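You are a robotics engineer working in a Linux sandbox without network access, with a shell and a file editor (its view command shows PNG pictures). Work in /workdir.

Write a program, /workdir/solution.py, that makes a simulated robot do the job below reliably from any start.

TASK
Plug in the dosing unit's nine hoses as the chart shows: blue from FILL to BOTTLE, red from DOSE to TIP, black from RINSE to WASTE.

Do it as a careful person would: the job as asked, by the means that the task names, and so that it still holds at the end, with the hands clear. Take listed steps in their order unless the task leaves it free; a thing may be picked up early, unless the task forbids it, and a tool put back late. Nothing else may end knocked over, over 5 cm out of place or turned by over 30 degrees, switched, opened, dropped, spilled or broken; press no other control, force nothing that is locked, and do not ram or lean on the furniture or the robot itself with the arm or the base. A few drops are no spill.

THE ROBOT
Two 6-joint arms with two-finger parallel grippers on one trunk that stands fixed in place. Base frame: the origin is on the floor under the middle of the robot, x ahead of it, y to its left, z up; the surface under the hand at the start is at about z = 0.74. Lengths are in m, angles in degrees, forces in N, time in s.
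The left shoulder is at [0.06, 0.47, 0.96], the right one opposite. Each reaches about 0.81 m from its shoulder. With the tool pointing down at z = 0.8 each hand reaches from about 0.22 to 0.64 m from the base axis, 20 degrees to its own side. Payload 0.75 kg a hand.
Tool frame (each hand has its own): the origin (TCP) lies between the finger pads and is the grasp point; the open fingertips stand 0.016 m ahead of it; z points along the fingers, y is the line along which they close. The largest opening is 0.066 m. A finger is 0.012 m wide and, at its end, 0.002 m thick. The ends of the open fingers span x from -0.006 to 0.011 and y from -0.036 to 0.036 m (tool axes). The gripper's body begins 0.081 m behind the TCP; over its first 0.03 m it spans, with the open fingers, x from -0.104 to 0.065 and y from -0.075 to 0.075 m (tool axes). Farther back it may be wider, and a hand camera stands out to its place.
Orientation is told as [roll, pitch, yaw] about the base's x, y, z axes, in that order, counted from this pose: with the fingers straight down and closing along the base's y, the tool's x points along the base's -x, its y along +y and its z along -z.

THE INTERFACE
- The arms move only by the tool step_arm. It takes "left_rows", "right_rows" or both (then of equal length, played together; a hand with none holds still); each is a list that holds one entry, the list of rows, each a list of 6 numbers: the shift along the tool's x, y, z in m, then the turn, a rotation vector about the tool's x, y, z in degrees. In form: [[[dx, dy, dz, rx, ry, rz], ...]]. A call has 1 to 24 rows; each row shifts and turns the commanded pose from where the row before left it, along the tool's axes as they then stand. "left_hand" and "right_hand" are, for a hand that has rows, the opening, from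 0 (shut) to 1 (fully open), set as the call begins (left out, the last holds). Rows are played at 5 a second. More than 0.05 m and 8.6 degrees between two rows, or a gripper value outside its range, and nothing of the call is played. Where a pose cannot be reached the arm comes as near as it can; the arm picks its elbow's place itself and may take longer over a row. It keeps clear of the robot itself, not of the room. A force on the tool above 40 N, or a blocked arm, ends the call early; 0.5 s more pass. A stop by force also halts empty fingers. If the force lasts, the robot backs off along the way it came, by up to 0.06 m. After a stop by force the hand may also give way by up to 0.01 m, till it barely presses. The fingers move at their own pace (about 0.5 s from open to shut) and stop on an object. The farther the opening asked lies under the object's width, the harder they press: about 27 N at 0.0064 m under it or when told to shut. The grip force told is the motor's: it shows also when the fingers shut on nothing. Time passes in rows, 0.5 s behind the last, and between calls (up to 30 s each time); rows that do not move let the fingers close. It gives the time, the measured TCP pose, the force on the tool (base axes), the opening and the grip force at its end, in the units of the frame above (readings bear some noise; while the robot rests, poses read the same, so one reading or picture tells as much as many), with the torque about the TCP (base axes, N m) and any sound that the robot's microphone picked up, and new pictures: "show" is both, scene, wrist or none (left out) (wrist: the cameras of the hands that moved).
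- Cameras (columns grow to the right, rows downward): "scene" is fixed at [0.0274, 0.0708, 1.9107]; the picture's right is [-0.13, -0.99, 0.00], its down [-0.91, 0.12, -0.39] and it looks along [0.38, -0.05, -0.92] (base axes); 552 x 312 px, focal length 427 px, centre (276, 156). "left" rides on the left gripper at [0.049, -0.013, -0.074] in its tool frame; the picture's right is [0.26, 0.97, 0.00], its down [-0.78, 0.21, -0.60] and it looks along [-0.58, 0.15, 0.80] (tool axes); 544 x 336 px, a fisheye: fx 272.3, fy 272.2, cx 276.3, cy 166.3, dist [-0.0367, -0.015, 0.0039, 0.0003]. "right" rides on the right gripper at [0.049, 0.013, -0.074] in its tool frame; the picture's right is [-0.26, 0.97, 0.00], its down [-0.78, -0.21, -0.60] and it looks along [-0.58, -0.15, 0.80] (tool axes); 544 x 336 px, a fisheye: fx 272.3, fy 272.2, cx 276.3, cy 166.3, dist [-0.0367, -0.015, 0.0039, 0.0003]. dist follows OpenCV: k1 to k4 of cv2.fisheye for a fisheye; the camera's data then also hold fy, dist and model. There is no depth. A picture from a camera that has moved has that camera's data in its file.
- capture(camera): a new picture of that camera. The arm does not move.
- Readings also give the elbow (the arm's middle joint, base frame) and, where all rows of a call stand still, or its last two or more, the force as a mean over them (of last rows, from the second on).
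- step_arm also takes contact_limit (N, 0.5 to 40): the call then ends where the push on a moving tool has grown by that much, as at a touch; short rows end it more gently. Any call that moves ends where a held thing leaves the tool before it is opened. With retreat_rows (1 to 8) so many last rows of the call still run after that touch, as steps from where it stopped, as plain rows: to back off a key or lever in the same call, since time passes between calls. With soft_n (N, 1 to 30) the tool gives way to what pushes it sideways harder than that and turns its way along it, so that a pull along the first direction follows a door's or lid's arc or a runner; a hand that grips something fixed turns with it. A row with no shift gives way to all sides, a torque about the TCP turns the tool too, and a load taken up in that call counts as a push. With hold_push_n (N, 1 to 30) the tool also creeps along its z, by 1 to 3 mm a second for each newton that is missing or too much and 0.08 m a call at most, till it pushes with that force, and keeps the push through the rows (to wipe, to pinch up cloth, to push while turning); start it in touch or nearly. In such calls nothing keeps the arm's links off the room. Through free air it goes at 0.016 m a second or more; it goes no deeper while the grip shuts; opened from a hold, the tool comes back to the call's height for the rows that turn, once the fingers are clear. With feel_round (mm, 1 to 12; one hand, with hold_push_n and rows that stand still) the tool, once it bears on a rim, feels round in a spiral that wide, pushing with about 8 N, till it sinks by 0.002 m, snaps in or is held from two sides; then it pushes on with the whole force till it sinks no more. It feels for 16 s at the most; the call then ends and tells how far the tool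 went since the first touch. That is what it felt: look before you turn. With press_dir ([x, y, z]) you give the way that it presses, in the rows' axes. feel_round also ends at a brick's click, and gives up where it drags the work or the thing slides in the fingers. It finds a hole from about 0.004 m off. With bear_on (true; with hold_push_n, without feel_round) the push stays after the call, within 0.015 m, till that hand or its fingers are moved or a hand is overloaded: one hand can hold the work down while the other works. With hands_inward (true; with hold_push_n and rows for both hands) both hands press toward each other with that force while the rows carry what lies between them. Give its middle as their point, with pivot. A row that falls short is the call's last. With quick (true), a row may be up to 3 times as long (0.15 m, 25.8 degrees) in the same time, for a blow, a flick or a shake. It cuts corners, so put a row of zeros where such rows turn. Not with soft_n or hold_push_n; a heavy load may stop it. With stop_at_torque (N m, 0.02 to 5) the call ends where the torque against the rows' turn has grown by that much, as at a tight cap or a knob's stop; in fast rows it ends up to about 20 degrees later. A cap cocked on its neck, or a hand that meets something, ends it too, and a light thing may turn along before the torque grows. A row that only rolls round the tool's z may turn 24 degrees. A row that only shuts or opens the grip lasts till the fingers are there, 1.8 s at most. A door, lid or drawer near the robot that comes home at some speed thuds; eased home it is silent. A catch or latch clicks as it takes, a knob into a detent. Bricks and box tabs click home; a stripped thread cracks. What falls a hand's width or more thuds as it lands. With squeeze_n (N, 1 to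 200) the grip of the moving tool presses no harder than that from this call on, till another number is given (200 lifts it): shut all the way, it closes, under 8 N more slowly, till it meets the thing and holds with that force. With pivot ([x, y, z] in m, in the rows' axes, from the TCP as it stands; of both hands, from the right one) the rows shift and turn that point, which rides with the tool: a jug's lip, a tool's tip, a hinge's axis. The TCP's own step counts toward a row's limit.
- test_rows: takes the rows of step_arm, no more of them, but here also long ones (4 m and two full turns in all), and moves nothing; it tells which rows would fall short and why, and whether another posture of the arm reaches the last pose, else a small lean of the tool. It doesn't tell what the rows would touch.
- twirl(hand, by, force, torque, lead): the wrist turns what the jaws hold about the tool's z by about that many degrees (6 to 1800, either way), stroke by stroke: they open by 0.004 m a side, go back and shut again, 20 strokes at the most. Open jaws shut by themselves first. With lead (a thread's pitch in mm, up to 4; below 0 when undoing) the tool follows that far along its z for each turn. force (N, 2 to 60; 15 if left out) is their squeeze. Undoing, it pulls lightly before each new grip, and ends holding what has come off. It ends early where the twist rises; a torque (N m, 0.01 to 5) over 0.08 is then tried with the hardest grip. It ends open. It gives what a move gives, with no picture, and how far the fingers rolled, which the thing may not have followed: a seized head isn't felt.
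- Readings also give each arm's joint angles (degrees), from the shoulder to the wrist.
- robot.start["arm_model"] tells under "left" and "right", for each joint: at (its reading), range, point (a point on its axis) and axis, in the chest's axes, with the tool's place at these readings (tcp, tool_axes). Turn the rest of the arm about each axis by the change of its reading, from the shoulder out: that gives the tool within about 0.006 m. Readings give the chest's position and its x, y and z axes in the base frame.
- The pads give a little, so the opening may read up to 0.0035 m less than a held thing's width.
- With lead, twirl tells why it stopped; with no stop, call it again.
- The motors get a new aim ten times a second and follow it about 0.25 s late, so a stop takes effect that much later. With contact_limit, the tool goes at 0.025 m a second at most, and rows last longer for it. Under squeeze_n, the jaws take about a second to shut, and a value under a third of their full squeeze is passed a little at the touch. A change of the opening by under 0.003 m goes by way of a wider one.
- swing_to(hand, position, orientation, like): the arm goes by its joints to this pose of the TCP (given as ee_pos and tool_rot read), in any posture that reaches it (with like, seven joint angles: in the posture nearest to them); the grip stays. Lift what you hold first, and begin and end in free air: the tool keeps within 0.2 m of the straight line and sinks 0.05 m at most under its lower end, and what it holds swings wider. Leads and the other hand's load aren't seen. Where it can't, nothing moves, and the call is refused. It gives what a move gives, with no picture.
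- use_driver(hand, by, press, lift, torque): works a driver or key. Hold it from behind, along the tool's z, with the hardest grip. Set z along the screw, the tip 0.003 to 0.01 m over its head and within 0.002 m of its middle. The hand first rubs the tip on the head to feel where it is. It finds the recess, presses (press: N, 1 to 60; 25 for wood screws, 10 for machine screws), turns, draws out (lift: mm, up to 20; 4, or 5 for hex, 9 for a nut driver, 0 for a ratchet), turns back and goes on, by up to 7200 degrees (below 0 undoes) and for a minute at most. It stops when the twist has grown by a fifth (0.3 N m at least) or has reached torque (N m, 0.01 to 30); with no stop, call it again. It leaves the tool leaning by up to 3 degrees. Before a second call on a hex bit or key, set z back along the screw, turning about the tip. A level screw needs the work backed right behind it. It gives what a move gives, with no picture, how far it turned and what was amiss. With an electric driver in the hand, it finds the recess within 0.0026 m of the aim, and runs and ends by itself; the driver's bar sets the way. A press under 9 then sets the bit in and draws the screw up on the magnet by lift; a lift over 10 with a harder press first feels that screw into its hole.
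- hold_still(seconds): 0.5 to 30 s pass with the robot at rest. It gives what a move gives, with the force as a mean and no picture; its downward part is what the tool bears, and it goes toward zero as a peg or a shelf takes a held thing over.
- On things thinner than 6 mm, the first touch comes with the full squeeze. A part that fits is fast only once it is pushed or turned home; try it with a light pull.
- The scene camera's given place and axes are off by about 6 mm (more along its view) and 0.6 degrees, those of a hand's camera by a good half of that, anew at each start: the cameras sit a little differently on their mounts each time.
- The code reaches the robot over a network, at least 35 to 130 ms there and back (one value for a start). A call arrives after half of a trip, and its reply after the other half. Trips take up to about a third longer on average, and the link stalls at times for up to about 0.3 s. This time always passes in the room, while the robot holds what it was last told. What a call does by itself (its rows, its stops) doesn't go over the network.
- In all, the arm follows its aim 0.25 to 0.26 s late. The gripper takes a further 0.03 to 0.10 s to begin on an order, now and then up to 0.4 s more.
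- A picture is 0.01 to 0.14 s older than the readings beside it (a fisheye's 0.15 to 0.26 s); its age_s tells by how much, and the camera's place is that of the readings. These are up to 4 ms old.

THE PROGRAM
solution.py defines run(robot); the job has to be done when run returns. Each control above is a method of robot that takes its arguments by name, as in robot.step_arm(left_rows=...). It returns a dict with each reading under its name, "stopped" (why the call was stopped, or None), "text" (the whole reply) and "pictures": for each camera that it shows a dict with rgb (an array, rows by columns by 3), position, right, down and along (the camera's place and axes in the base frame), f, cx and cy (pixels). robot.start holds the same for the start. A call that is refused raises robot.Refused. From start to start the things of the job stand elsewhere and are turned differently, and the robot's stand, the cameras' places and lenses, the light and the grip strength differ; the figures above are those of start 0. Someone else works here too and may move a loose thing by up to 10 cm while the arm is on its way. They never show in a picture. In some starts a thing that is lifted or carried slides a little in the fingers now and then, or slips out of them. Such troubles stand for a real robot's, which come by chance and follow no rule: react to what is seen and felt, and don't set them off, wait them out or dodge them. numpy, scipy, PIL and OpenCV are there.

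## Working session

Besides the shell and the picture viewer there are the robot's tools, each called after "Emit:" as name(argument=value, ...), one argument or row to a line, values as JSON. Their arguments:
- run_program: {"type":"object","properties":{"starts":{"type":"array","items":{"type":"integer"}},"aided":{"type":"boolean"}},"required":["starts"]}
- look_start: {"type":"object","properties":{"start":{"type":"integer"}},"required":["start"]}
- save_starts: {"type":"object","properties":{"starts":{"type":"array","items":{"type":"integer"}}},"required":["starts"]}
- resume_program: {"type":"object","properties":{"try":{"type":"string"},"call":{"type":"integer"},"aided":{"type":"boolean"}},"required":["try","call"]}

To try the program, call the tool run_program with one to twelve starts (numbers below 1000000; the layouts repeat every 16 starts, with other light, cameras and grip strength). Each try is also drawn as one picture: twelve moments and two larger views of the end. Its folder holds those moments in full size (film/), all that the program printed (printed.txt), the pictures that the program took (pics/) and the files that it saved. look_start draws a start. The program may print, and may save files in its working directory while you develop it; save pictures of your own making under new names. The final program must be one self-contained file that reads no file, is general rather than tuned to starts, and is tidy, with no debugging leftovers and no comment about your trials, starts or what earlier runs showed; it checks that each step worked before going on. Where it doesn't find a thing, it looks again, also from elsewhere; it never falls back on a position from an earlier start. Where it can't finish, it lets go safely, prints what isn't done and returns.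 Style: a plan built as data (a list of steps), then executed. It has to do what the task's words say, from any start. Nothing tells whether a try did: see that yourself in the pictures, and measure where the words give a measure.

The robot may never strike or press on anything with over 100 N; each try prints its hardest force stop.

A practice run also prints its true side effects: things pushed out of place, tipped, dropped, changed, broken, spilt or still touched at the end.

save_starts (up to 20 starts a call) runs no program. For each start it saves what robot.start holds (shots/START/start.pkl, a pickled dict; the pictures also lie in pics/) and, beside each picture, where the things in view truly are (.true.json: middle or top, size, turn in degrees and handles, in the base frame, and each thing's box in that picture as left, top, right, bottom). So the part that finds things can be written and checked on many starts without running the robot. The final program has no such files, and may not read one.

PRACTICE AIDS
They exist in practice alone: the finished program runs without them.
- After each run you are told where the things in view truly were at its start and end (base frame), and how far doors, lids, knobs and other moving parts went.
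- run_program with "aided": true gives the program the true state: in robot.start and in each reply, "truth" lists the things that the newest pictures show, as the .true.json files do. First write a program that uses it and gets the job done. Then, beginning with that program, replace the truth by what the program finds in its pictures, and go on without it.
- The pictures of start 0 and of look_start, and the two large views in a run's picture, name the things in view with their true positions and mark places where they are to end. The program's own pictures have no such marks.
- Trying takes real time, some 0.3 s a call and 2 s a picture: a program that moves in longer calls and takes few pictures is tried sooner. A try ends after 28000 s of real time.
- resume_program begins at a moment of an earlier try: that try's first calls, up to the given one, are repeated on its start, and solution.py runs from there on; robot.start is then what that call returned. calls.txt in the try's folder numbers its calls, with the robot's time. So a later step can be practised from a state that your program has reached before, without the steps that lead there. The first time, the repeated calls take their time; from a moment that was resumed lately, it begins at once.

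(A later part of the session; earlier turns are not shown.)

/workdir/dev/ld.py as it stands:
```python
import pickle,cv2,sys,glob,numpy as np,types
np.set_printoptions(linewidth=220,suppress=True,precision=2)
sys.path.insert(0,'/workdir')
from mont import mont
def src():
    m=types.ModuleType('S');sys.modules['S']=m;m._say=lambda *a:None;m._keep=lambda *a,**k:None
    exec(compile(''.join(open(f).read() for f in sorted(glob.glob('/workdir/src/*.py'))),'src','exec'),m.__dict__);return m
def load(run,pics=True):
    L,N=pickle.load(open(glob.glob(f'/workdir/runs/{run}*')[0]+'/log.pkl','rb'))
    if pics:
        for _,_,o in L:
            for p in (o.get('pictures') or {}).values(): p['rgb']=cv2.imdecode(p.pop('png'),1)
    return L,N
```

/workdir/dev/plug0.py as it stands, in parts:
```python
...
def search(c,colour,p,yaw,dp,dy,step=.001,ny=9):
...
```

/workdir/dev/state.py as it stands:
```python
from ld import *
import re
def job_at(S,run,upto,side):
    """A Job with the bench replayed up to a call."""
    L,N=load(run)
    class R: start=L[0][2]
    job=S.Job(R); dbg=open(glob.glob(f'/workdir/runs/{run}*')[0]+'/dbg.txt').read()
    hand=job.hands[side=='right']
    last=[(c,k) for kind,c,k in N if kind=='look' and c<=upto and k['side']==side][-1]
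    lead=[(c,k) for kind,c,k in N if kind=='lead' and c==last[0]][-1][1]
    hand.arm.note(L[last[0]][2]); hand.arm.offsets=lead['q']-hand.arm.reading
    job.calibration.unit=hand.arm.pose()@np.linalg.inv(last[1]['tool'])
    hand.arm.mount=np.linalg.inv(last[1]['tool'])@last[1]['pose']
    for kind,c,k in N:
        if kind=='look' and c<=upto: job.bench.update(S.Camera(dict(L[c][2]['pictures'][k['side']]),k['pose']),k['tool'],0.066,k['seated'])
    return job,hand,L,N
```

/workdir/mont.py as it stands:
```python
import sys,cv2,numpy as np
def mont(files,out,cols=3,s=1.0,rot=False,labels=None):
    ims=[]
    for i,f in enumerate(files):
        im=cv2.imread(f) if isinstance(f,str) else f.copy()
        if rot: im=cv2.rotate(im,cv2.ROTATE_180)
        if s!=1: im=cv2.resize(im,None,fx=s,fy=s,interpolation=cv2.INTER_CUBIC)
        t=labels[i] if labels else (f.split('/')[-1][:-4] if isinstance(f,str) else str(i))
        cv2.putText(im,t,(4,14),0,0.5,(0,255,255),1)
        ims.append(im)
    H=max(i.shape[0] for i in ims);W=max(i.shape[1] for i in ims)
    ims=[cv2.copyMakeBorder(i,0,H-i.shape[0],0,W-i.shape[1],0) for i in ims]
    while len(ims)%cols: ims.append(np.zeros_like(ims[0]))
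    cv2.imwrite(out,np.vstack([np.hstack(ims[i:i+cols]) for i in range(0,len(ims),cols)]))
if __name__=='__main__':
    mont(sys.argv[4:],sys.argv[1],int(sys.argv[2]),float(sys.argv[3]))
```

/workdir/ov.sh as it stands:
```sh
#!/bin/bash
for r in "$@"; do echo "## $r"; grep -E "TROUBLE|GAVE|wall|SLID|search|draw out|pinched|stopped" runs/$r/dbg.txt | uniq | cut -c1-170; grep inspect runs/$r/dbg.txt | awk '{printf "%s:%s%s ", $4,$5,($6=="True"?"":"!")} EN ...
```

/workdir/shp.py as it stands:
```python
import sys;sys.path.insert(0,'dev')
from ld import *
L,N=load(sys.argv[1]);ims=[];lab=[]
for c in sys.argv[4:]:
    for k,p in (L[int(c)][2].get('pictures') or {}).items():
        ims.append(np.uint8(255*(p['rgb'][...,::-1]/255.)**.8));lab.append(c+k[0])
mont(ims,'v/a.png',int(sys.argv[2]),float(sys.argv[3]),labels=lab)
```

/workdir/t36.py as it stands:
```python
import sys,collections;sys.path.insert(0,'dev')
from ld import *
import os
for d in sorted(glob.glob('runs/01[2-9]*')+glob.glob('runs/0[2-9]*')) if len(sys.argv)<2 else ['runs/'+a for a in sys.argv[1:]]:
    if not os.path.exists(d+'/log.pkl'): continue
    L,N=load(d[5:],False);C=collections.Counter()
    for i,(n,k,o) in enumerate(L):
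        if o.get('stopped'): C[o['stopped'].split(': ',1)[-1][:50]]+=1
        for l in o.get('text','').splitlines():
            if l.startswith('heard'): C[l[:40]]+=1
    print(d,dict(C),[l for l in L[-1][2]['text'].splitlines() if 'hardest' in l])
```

```bash
cd /workdir && R=$(ls runs | grep ^027_); ./ov.sh $R 2>&1 | cut -c1-260; python3 t36.py $R 2>&1 | cut -c1-220
```

```text
## 027_start19
[39 126.5]   held [-0.66  0.01 13.17] off [-0.93 -0.1  -0.69  1.54 -0.52 -0.35] scores 0.32 0.47 SLID 11.2
[58 145.7] search
[168 330.6] search
[212 398.6]   held [1.04 0.07 9.71] off [-1.89  0.07  1.92  1.58  0.37  0.05] scores 0.36 0.45 SLID 11.4
[335 587.4] search
[408 698.3]   held [ 1.6  -0.07 10.36] off [-1.64 -0.07  1.32 -2.53  1.52  0.3 ] scores 0.39 0.44 SLID 11.4
[444 761.5]   held [ 1.7   0.08 12.23] off [-0.25  0.04 -0.14 -1.33 -2.67 -0.02] scores 0.34 0.43 SLID 11.4
[533 889.2] search
[578 970.9]   held [ 0.66 -0.13  9.02] off [ 0.73 -0.13  1.38 -4.4  -4.47 -0.07] scores 0.31 0.48 SLID 11.9
[579 976.2]   held [0.35 0.02 8.11] off [0.06 0.15 0.96 0.53 0.46 0.02] scores 0.29 0.41 SLID 11.2
[597 996.3] search
[638 1065.3] wall 1841.71 cpu 47.07
0:0.41 1:0.18 2:0.4 9:0.23 10:0.19 11:0.6 3:0.17 4:0.46 5:0.0 12:0.15 13:0.31 14:0.57 6:0.45 7:0.24 8:0.13 15:0.26 16:0.28 17:0.53 
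## 027_start21
[63 151.9] search
[112 227.8]   held [-7.83  0.27 13.04] off [ 5.66  0.27  1.6   4.17 -3.03  0.57] scores 0.12 0.47 SLID 12.9
[168 312.8] search
[282 481.0]   held [-5.62  0.17 13.72] off [ 5.57  0.17  0.33 -6.36 -2.45  0.08] scores 0.22 0.35 SLID 12.9
[345 582.1] search
[530 867.1]   held [-0.65  0.05 12.03] off [ 0.   -0.02  0.41  1.59 -3.88  0.22] scores 0.24 0.32 SLID 11.2
[567 936.1]   held [ 2.06  0.   11.67] off [-0.8   0.13 -0.7   3.69 -3.76  0.37] scores 0.22 0.33 SLID 11.2
[653 1053.3] wall 1775.67 cpu 49.23
0:0.41 1:0.29 2:0.4 9:0.26 10:0.27 11:0.51 3:0.28 4:0.46 5:0.22 12:0.2 13:0.24 14:0.56 6:0.41 7:0.29 8:0.33 15:0.34 16:0.31 17:0.61 
## 027_start23
[62 147.0] search
[163 310.2] search
[206 375.4]   held [-1.04 -0.05 10.49] off [ 0.07 -0.05  1.21 -2.14 -4.36 -0.49] scores 0.48 0.52 SLID 11.5
[332 566.5] search
[333 571.9] search
[529 861.3] search
[630 1013.9] wall 1816.3 cpu 48.42
0:0.27 1:0.12 2:0.38 9:0.19 10:0.21 11:0.56 3:0.22 4:0.43 5:0.02 12:0.19 13:0.3 14:0.56 6:0.41 7:0.25 8:0.25 15:0.2 16:0.26 17:0.61 
## 027_start26
[62 146.4] search
[74 170.0]   held [2.56 0.17 9.15] off [-2.38  0.17  2.27  2.26  0.99 -0.17] scores 0.4 0.45 SLID 11.6
[168 303.6] search
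[313 507.2] search
[314 510.6] search
[326 535.3]   held [-1.65  0.01 12.29] off [ 1.49  0.01  0.12  0.58 -3.34  0.27] scores 0.33 0.39 SLID 13.0
[349 568.5] search
[394 635.2]   held [-2.13  0.24  8.19] off [ -1.01   0.24   0.17  -2.69 -11.76  -0.33] scores 0.36 0.48 SLID 11.6
[550 868.8] search
[628 983.0]   held [-3.73  0.18 10.35] off [ 1.96  0.18  1.05  0.75 -3.89  0.31] scores 0.41 0.45 SLID 11.6
[653 1021.7] wall 1807.77 cpu 47.14
0:0.22 1:0.13 2:0.41 9:0.27 10:0.37 11:0.49 3:0.1 4:0.45 5:0.18 12:0.12 13:0.09 14:0.63 6:0.42 7:0.21 8:0.26 15:0.25 16:0.29 17:0.52 
## 027_start30
[62 150.7] search
[173 327.4] search
[355 597.8] search
[399 665.6]   held [-0.41 -0.02  9.05] off [-1.06 -0.02  0.81  4.2  -6.06  0.19] scores 0.39 0.46 SLID 11.6
[489 790.4] search
[490 793.8] search
[491 797.4] search
[492 801.5] search
[493 805.4] search
[494 809.4] search
[495 814.7] search
[496 819.1] search
[497 823.2] search
[498 827.1] search
[499 831.2] TROUBLE no blue plug lies where it can be taken
[538 899.0] search
[539 902.4] search
[540 906.0] search
[541 910.2] search
[542 914.2] search
[543 918.5] search
[544 923.9] search
[545 928.5] search
[546 932.6] search
[547 936.3] search
[548 940.4] TROUBLE no blue plug lies where it can be taken
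[550 948.5] draw out [ 17.08 223.88 -16.64] -7.73 [ 0.5  -0.07 -0.87] [-61.54 252.77  -8.64] -151.0
[557 957.6]   pinched 4.6
[565 985.7] search
[566 990.7] search
[568 999.2] search
[569 1004.6] search
[570 1008.4] search
[571 1012.5] search
[572 1017.9] search
[573 1022.3] search
[574 1026.2] search
[576 1034.9] search
[579 1047.7] TROUBLE no blue plug lies where it can be taken
[580 1051.0] draw out [-93.54 262.16 -18.  ] 71.79 [ 0.  0. -1.] [-75.9  241.26 -10.  ] 44.0
[593 1065.0]   pinched 2.9
[609 1098.3]   held [ 0.09 -0.06 10.02] off [-0.72 -0.06  2.11  0.24 -0.24 -0.04] scores 0.34 0.41 SLID 11.3
[641 1141.0]   held [-0.9   0.03 11.41] off [ 0.75  0.03  0.38  3.66 -3.95  0.27] scores 0.42 0.48 SLID 11.6
[701 1238.1] search
[739 1303.5] wall 2202.39 cpu 87.81
0:0.29 1:0.95! 2:0.42 9:0.96! 10:0.35 11:0.54 3:0.32 4:0.48 5:0.02 12:0.09 13:0.28 14:0.53 6:0.43 7:0.32 8:0.26 15:0.23 16:0.32 17:0.55 0:0.32 1:0.24 2:0.39 9:0.15 10:0.27 11:0.52 3:0.29 4:0.47 5:0.1 12:0.08 13:0.27 14:0.54 6:0.45 7:0.24 8:0.28 15:0.25 16:0.27
## 027_start49
[62 156.0] search
[164 314.7] search
[180 347.7]   held [-1.3  -0.06 11.03] off [-0.24 -0.03  2.03 -3.49 -8.73 -0.23] scores 0.23 0.31 SLID 12.9
[194 363.3]   held [-0.69 -0.21 13.39] off [ 0.21 -0.15 -2.43 -0.45  7.65 -0.01] scores 0.23 0.3 SLID 12.9
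[346 595.1] search
[347 600.6] search
[396 674.7]   held [ 0.9  -0.09  8.91] off [-1.11  0.07  1.62 -0.16  0.62  0.26] scores 0.37 0.45 SLID 11.2
[492 811.1]   held [-5.93  0.09 15.46] off [ 7.65  0.09  0.19  9.   -0.68 -0.31] scores 0.12 0.32 SLID 12.9
[556 906.3] search
[570 938.5]   held [1.96 0.05 8.75] off [-1.96 -0.04  0.97 -2.08  0.52  0.17] scores 0.25 0.33 SLID 11.2
[656 1064.2] wall 1876.3 cpu 47.9
0:0.42 1:0.3 2:0.44 9:0.22 10:0.4 11:0.57 3:0.23 4:0.42 5:0.26 12:0.15 13:0.33 14:0.53 6:0.42 7:0.22 8:0.2 15:0.23 16:0.32 17:0.59 
## 027_start54
[65 154.7] search
[110 230.5]   held [1.05 0.01 9.78] off [-2.41  0.01  1.85  2.26 -0.31 -0.01] scores 0.42 0.48 SLID 12.9
[169 318.0] search
[180 341.1]   held [2.55 0.03 9.61] off [-2.39  0.03  1.42  4.18  1.86 -0.12] scores 0.32 0.39 SLID 12.9
[342 590.1] search
[392 668.4]   held [ 0.18 -0.13 10.45] off [-1.51 -0.13  1.64  0.23 -0.7  -0.49] scores 0.45 0.49 SLID 11.5
[425 715.9]   held [-0.89 -0.05  9.75] off [-1.68 -0.05  2.37  0.94 -1.23 -0.04] scores 0.39 0.46 SLID 11.5
[545 911.0] search
[645 1067.1] wall 1771.47 cpu 47.42
0:0.45 1:0.08 2:0.47 9:0.2 10:0.36 11:0.59 3:0.34 4:0.47 5:0.3 12:0.03 13:0.17 14:0.55 6:0.41 7:0.27 8:0.07 15:0.24 16:0.35 17:0.55 
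## 027_start57
[46 136.0]   held [ 2.12 -0.04 11.52] off [-0.36 -0.09 -0.25  1.54 -1.7  -0.06] scores 0.32 0.39 SLID 11.5
[65 154.1] search
[80 191.6]   held [-1.01  0.04  9.48] off [-1.37  0.04  2.77 -0.25 -0.55  0.08] scores 0.33 0.41 SLID 11.2
[148 297.3]   held [3.28 0.09 9.74] off [-1.71  0.09  1.29  3.37 -0.16 -0.22] scores 0.31 0.36 SLID 13.0
[171 335.6] search
[215 403.6]   held [ 3.02 -0.19  8.54] off [-2.44 -0.19  2.3  -5.33  1.94  0.04] scores 0.38 0.49 SLID 11.2
[333 589.8] search
[442 754.4]   held [-2.5   0.09 10.08] off [ 0.28  0.09  3.53 -2.65  1.63  0.07] scores 0.25 0.34 SLID 11.2
[641 1054.4] wall 1785.01 cpu 48.57
0:0.43 1:0.36 2:0.37 9:0.21 10:0.2 11:0.58 3:0.08 4:0.46 5:0.33 12:0.12 13:0.05 14:0.55 6:0.5 7:0.0 8:0.25 15:0.16 16:0.14 17:0.61 
## 027_start59
[59 145.4] search
[148 286.7]   held [-1.05  0.01 12.3 ] off [ 0.06 -0.09  0.01 -1.35 -2.95 -0.07] scores 0.3 0.37 SLID 13.0
[166 305.4] search
[339 569.4] search
[352 594.3]   held [-2.98  0.11 15.64] off [ 1.53  0.11 -1.5   3.53  0.65  0.18] scores 0.32 0.39 SLID 13.0
[355 603.2]   held [-4.82  0.13 14.37] off [  1.03   0.01   1.98  -1.27 -11.78   0.02] scores 0.23 0.33 SLID 13.0
[360 611.1]   held [-4.05  0.05 15.01] off [-0.56 -0.07 -0.83 -0.88  4.42  0.16] scores 0.2 0.29 SLID 13.0
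[423 697.2]   held [ 1.02 -0.11 10.7 ] off [-0.45 -0.03  0.13 -1.77 -2.48 -0.09] scores 0.36 0.45 SLID 11.2
[453 740.3]   held [-3.63  0.14 15.19] off [ 1.47  0.14 -0.52 -1.85 -2.18  0.21] scores 0.45 0.5 SLID 13.0
[546 886.7] search
[628 1002.8]   held [ 0.99 -0.05  9.83] off [-0.97 -0.05  1.88 -2.5   0.84  0.13] scores 0.4 0.44 SLID 11.5
[652 1043.2] wall 1781.56 cpu 46.79
0:0.4 1:0.2 2:0.44 9:0.21 10:0.35 11:0.6 3:0.27 4:0.45 5:0.18 12:0.23 13:0.29 14:0.63 6:0.46 7:0.31 8:0.0 15:0.22 16:0.19 17:0.68 
## 027_start60
[45 118.2]   held [-6.57 -0.08 15.44] off [ 3.81 -0.08 -1.48  4.26 -5.18 -0.14] scores 0.33 0.37 SLID 13.0
[67 151.7] search
[152 292.2]   held [ 0.06 -0.07 14.05] off [ 1.68 -0.07 -1.09 -0.5  -1.92  0.16] scores 0.37 0.44 SLID 12.9
[177 326.2] search
[356 588.1] search
[489 780.0] search
[490 783.3] search
[491 786.8] search
[512 815.5]   held [-2.11 -0.28 13.07] off [ 2.61 -0.28 -0.74  0.39 -4.3  -0.17] scores 0.43 0.49 SLID 12.9
[548 875.3]   held [-2.28  0.02 14.48] off [ 1.83  0.02 -1.53  0.64 -2.24  0.11] scores 0.36 0.42 SLID 12.9
[570 908.3] search
[680 1074.1] wall 1794.65 cpu 50.35
0:0.4 1:0.2 2:0.4 9:0.26 10:0.4 11:0.62 3:0.37 4:0.45 5:0.05 12:0.14 13:0.39 14:0.61 6:0.4 7:0.08 8:0.19 15:0.32 16:0.33 17:0.61 
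## 027_start70
[66 151.9] search
[78 175.0]   held [ 0.76  0.27 10.34] off [-0.24  0.27  1.41  1.84 -1.   -0.11] scores 0.38 0.44 SLID 12.9
[165 305.3] search
[332 558.5] search
[547 873.4] search
[562 901.1]   held [-3.17  0.08  8.2 ] off [ 0.68  0.08  2.65  5.26 -0.75  0.09] scores 0.36 0.41 SLID 12.5
[594 945.5]   held [-4.99  0.32  9.97] off [ 2.3   0.24 -1.08  4.14 -8.99  0.29] scores 0.14 0.25 SLID 11.4
[625 982.8]   held [2.94 0.01 9.3 ] off [-2.32  0.01  1.61 -6.9   0.78  0.17] scores 0.36 0.42 SLID 12.9
[694 1079.6] wall 1951.05 cpu 48.3
0:0.22 1:0.17 2:0.44 9:0.2 10:0.35 11:0.63 3:0.18 4:0.47 5:0.32 12:0.1 13:0.15 14:0.56 6:0.41 7:0.31 8:0.2 15:0.16 16:0.39 17:0.57 
## 027_start78
[63 153.9] search
[153 296.1]   held [-1.22 -0.09 12.2 ] off [ 0.85 -0.09 -0.69 -0.94 -1.94  0.05] scores 0.41 0.45 SLID 13.0
[176 335.9] search
[192 369.7]   held [ 0.21  0.02 11.69] off [ -0.23  -0.09   0.75  -2.48 -15.63  -0.26] scores 0.16 0.29 SLID 11.5
[193 372.4]   held [ 1.34  0.   12.19] off [-1.   -0.01 -0.73 -2.19 14.89 -0.13] scores 0.21 0.29 SLID 11.5
[369 629.7] search
[499 826.5] search
[500 829.9] search
[501 833.5] search
[502 837.7] search
[503 841.6] search
[504 845.7] search
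[505 851.1] search
[506 855.2] search
[507 859.4] search
[508 863.2] search
[509 867.3] TROUBLE no blue plug lies where it can be taken
[543 927.4] search
[544 930.8] search
[545 934.5] search
[546 938.6] search
[547 942.5] search
[548 946.7] search
[549 951.9] search
[550 956.2] search
[551 960.4] search
[552 964.2] search
[553 968.3] TROUBLE no blue plug lies where it can be taken
[554 973.3] draw out [-12.84 218.37 -16.64] 7.56 [ 0.5   0.07 -0.87] [-40.98 274.99  -8.64] -136.0
[564 985.1]   pinched 13.0
[718 1227.2] wall 2038.76 cpu 67.77
0:0.26 1:0.19 2:0.37 9:0.12 10:0.17 11:0.49 3:0.15 4:0.46 5:0.01 12:0.11 13:0.27 14:0.49 6:0.42 7:0.3 8:0.14 15:0.26 16:0.24 17:0.62 
runs/027_start19 {'heard: snap': 18} []
runs/027_start21 {'heard: snap': 18} []
runs/027_start23 {'heard: snap': 18} []
runs/027_start26 {'heard: snap': 18} []
runs/027_start30 {'heard: snap': 18} []
runs/027_start49 {'heard: snap': 18} []
runs/027_start54 {'heard: snap': 18} []
runs/027_start57 {'heard: snap': 18} []
runs/027_start59 {'heard: snap': 18} []
runs/027_start60 {'heard: snap': 18} []
runs/027_start70 {'heard: snap': 18} []
runs/027_start78 {'heard: snap': 18, 'heard: thud': 1} []
```

View /workdir/runs/027_start30/film.png

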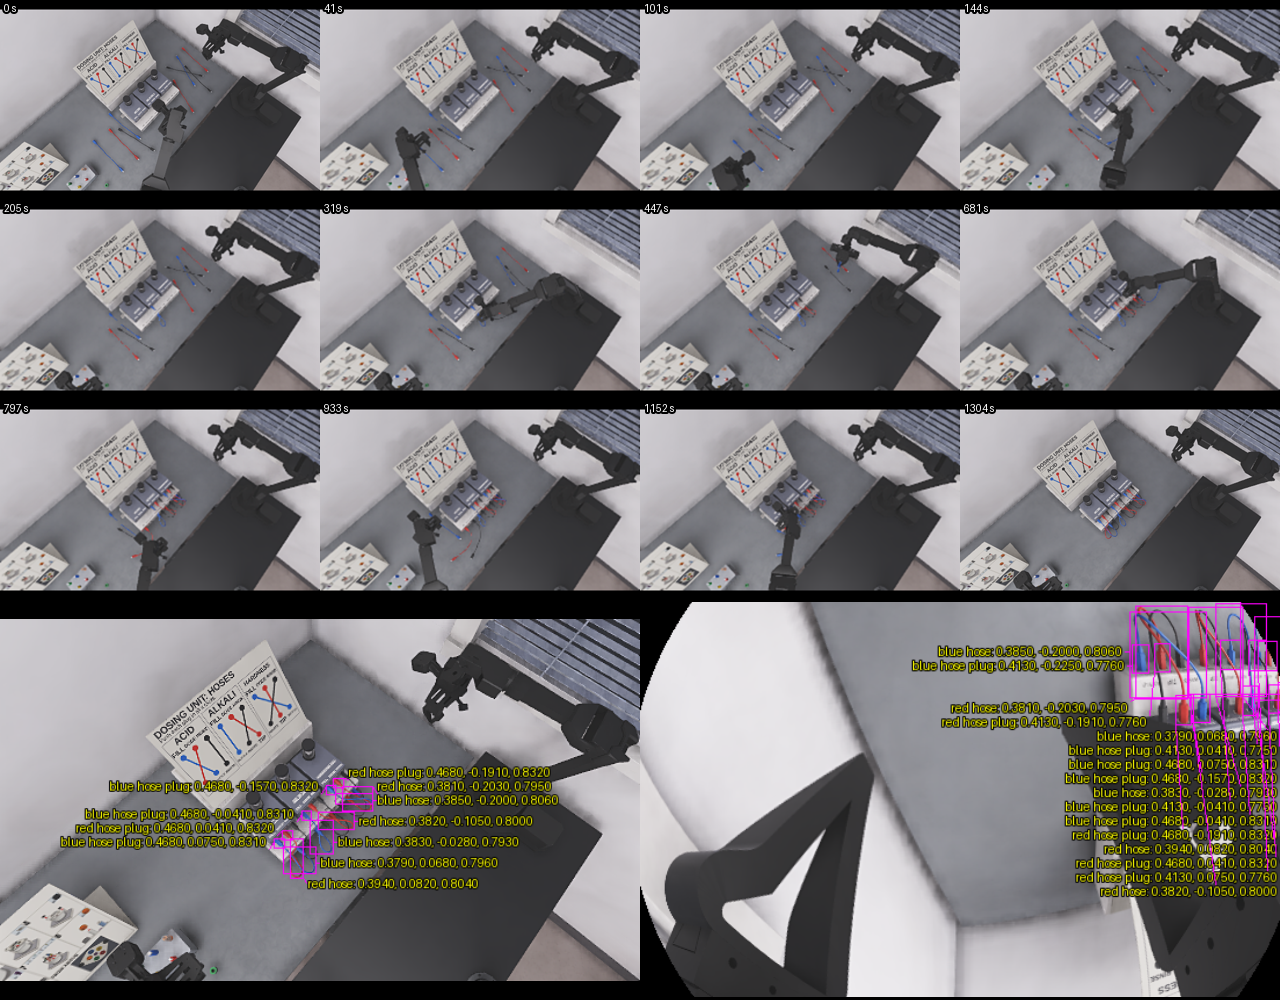

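```bash
cd /workdir && cat t47.py | head -50; python3 t47.py 027_start30 499 left 1 2>&1 | tail -30 | cut -c1-220; python3 t47.py 027_start78 509 left 1 2>&1 | tail -30 | cut -c1-220
```

```text
import sys;sys.path.insert(0,'dev')
from state import *
from t26 import drawbench,S
from itertools import product
run,upto,side=sys.argv[1],int(sys.argv[2]),sys.argv[3]
job,hand,L,N=job_at(S,run,upto,side)
cv2.imwrite('v/b.png',drawbench(job.bench))
for p in job.bench.plugs:
    c,sup=job.bench.trace(p)
    g=job.grasp_of(hand,p,c,False)
    print(p.colour,p.place[:2]*1000,round(S.heading(p.pose)/S.DEG),'score %.2f sup %.2f room %.0f'%(p.score,sup,job.bench.room(p.pose,p.colour)*1000),None if g is None else (round(g.cost,2),hand.gets_to(g.hover)))
    if g is None and len(sys.argv)>4:
        for tw,tilt,roll in product((0,12,-12,25,-25),(20,5,-10,35),(0,10,-10)):
            g=S.Grasp(p,c,S.hold_on(*np.radians([tw,tilt,roll]),0.022),0.022,0)
            print('   ',tw,tilt,roll,'margin %.0f %.0f clear %.0f %.0f'%(hand.margin(g.pose)/S.DEG,hand.margin(g.hover)/S.DEG,hand.clearance(g.pose,0.022)*1000,hand.clearance(g.hover,0.066)*1000))
red [-65.96 318.12] 56 score 0.97 sup 0.88 room 30 (np.float64(0.75), True)
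black [-121.54  214.85] -168 score 0.95 sup 0.86 room 30 (np.float64(1.14), True)
black [113.86 264.09] 12 score 0.89 sup 0.87 room 26 (np.float64(1.46), True)
blue [232.6  238.31] 1 score 0.97 sup 0.89 room 13 None
Traceback (most recent call last):
  File "/workdir/t47.py", line 14, in <module>
    g=S.Grasp(p,c,S.hold_on(*np.radians([tw,tilt,roll]),0.022),0.022,0)
TypeError: Grasp.__init__() missing 1 required positional argument: 'away'
red [-62.2 320.5] 58 score 0.98 sup 0.85 room 30 (np.float64(0.74), True)
black [-121.2   214.94] -168 score 0.88 sup 0.81 room 30 (np.float64(1.21), True)
black [114.23 263.86] 12 score 0.95 sup 0.81 room 26 (np.float64(1.39), True)
blue [233.11 238.14] 0 score 0.96 sup 0.86 room 30 None
Traceback (most recent call last):
  File "/workdir/t47.py", line 14, in <module>
    g=S.Grasp(p,c,S.hold_on(*np.radians([tw,tilt,roll]),0.022),0.022,0)
TypeError: Grasp.__init__() missing 1 required positional argument: 'away'
```

```bash
cd /workdir && grep -n -A60 "===== blue hose into ACID BOTTLE" runs/027_start30/dbg.txt | grep -v -E "steer|push|align" | head -70 | cut -c1-200; python3 shp.py 027_start30 3 0.9 490 491 492 493 494 495
```

```text
432:[489 790.4] ===== blue hose into ACID BOTTLE left
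433-[489 790.4] search
434-[490 793.8] search
435-[491 797.4] search
436-[492 801.5] search
437-[493 805.4] search
438-[494 809.4] search
439-[495 814.7] search
440-[496 819.1] search
441-[497 823.2] search
442-[498 827.1] search
443-[499 831.2] TROUBLE no blue plug lies where it can be taken
444-[499 831.2] ===== black hose into ACID WASTE left
445-[499 831.2] hover [-121.54  214.85  -28.  ] -168.25 pitch 0.0 cost 1.14 gap 32.0 away 0
446-[501 841.0] hover [113.86 264.09 -28.  ] 11.81 pitch 0.0 cost 1.44 gap 32.0 away 0
447-[504 854.7]   relocate [-0.37  0.26 -0.  ] [0.11 1.1  0.02] 0.43
448-[508 858.2]     touch 0.0 [ 1.7 -1.2  3. ]
449-[509 858.9]     touch -1.1 [ 0.4 -0.7  3. ]
450-[510 859.7]     touch -2.31 [ 2.1 -1.6  2.1]
451-[511 860.5]     touch -3.51 [ 0.9 -1.4  3.9]
452-[512 861.3]     touch -3.6 [-1.1  0.2  7.9]
453-[513 862.3]   down -0.53 [0.74 2.13 0.  ] [ 1.2 -2.5  0.9]
454-[515 866.1]   held [ 1.28 -0.09 11.65] off [-0.42 -0.09 -0.14  1.65 -0.61 -0.02] scores 0.43 0.44  13.0
455-[515 866.1] landing 1.28 56.0 [-149.15  237.36  -28.  ] [3.04 2.16 1.28 1.59 2.56 3.69 4.63 4.93 4.44 3.45 2.56 2.09 2.03 2.23]
457-[518 879.3]   held [ 1.28 -0.16 11.85] off [ 0.07 -0.07 -0.19  0.79 -0.36 -0.05] scores 0.37 0.38  13.0
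459-[519 881.8]   held [ 1.39 -0.09 11.55] off [-0.14 -0.    0.06  1.96  0.27  0.15] scores 0.38 0.38  13.0
477-[538 899.0]   seated ['heard: snap', 'heard: snap']
478:[538 899.0] ===== blue hose into ACID BOTTLE left
479-[538 899.0] search
480-[539 902.4] search
481-[540 906.0] search
482-[541 910.2] search
483-[542 914.2] search
484-[543 918.5] search
485-[544 923.9] search
486-[545 928.5] search
487-[546 932.6] search
488-[547 936.3] search
489-[548 940.4] TROUBLE no blue plug lies where it can be taken
490-[548 940.4] landing 1.69 100.0 [-45.69 270.43 -28.  ] [7.23 5.23 4.45 3.43 2.72 2.58 2.92 3.48 4.32 4.58 4.   2.95 2.09 1.69]
491-[550 948.5] draw out [ 17.08 223.88 -16.64] -7.73 [ 0.5  -0.07 -0.87] [-61.54 252.77  -8.64] -151.0
492-[554 954.5]     touch 0.0 [-3.7  3.5  4.2]
493-[555 955.3]     touch -0.7 [-5.5  5.3  7.3]
494-[557 957.6]   pinched 4.6
495-[564 980.5] hover [-74.01 298.78 -28.  ] 61.11 pitch 1.2 cost 2.92 gap 22.0 away -1
496-[565 985.7] search
497-[566 990.7] search
498-[567 994.2] hover [-74.01 299.31 -28.  ] 62.13 pitch 0.91 cost 2.93 gap 22.0 away -1
499-[568 999.2] search
500-[569 1004.6] search
501-[570 1008.4] search
502-[571 1012.5] search
503-[572 1017.9] search
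504-[573 1022.3] search
505-[574 1026.2] search
506-[575 1029.8] hover [-73.79 298.38 -28.  ] 59.75 pitch 0.34 cost 2.95 gap 22.0 away -1
507-[576 1034.9] search
508-[578 1042.8] hover [-74.62 297.67 -28.  ] 62.63 pitch 0.0 cost 2.97 gap 22.0 away -1
509-[579 1047.7] TROUBLE no blue plug lies where it can be taken
510-[579 1047.7] landing 1.83 100.0 [-45.69 270.43 -28.  ] [7.09 5.16 4.44 3.46 2.77 2.7  3.2  3.97 5.11 5.6  5.   3.68 2.48 1.83]
511-[580 1051.0] draw out [-93.54 262.16 -18.  ] 71.79 [ 0.  0. -1.] [-75.9  241.26 -10.  ] 44.0
512-[586 1058.8]     touch 0.0 [-5.2  3.9  3. ]
513-[587 1059.6]     touch -1.19 [-4.2  4.1  2.6]
514-[588 1060.3]     touch -2.4 [-4.7  5.2  3.5]
515-[589 1061.1]     touch -3.59 [-2.8  4.1  2.3]
516-[590 1061.9]     touch -3.89 [-5.8  5.   6.4]
517-[591 1062.7]     touch -3.89 [-4.8  6.1 11. ]
518-[593 1065.0]   pinched 2.9
519-[597 1074.8] ===== black hose into ACID RINSE left
520-[598 1078.4] hover [-147.17  238.84  -28.  ] 103.79 pitch 0.0 cost 0.25 gap 32.0 away 0
```

```bash
cd /workdir && cat dev/ld.py && cat shp.py && ls runs/027_start30 runs/027_start30/film && ls runs/027_start30/pics | tail -8
```

```text
import pickle,cv2,sys,glob,numpy as np,types
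np.set_printoptions(linewidth=220,suppress=True,precision=2)
sys.path.insert(0,'/workdir')
from mont import mont
def src():
    m=types.ModuleType('S');sys.modules['S']=m;m._say=lambda *a:None;m._keep=lambda *a,**k:None
    exec(compile(''.join(open(f).read() for f in sorted(glob.glob('/workdir/src/*.py'))),'src','exec'),m.__dict__);return m
def load(run,pics=True):
    L,N=pickle.load(open(glob.glob(f'/workdir/runs/{run}*')[0]+'/log.pkl','rb'))
    if pics:
        for _,_,o in L:
            for p in (o.get('pictures') or {}).values(): p['rgb']=cv2.imdecode(p.pop('png'),1)
    return L,N
import sys;sys.path.insert(0,'dev')
from ld import *
L,N=load(sys.argv[1]);ims=[];lab=[]
for c in sys.argv[4:]:
    for k,p in (L[int(c)][2].get('pictures') or {}).items():
        ims.append(np.uint8(255*(p['rgb'][...,::-1]/255.)**.8));lab.append(c+k[0])
mont(ims,'v/a.png',int(sys.argv[2]),float(sys.argv[3]),labels=lab)
runs/027_start30:
calls.txt
dbg.txt
film
film.png
log.pkl
pics
printed.txt
solution.py

runs/027_start30/film:
00_0s.png
01_41s.png
02_101s.png
03_144s.png
04_205s.png
05_319s.png
06_447s.png
07_681s.png
08_797s.png
09_933s.png
10_1152s.png
11_1304s.png
774_left.json
774_left.png
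795_left.json
795_left.png
796_left.json
796_left.png
798_right.json
798_right.png
```

```bash
cd /workdir && cat mont.py && cat > t60.py <<'EOF'
"""Montage of the last three pictures that each try took (the closing inspection)."""
import sys,glob,cv2,numpy as np,re
from mont import mont
ims=[];lab=[]
for r in sys.argv[1:]:
    f=sorted(glob.glob(f'runs/{r}/pics/*.png'),key=lambda s:int(re.search(r'/(\d+)_',s.split('pics')[1]).group(1)))[-3:]
    for p in f:
        im=cv2.imread(p)
        ims.append(np.uint8(255*(im[20:260,90:460]/255.)**.8));lab.append(r[4:]+' '+p.split('/')[-1][:-4])
mont(ims,'v/a.png',3,1.25,labels=lab)
EOF
python3 t60.py 027_start30 027_start78 027_start26 027_start54
```

```text
import sys,cv2,numpy as np
def mont(files,out,cols=3,s=1.0,rot=False,labels=None):
    ims=[]
    for i,f in enumerate(files):
        im=cv2.imread(f) if isinstance(f,str) else f.copy()
        if rot: im=cv2.rotate(im,cv2.ROTATE_180)
        if s!=1: im=cv2.resize(im,None,fx=s,fy=s,interpolation=cv2.INTER_CUBIC)
        t=labels[i] if labels else (f.split('/')[-1][:-4] if isinstance(f,str) else str(i))
        cv2.putText(im,t,(4,14),0,0.5,(0,255,255),1)
        ims.append(im)
    H=max(i.shape[0] for i in ims);W=max(i.shape[1] for i in ims)
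    ims=[cv2.copyMakeBorder(i,0,H-i.shape[0],0,W-i.shape[1],0) for i in ims]
    while len(ims)%cols: ims.append(np.zeros_like(ims[0]))
    cv2.imwrite(out,np.vstack([np.hstack(ims[i:i+cols]) for i in range(0,len(ims),cols)]))
if __name__=='__main__':
    mont(sys.argv[4:],sys.argv[1],int(sys.argv[2]),float(sys.argv[3]))
```

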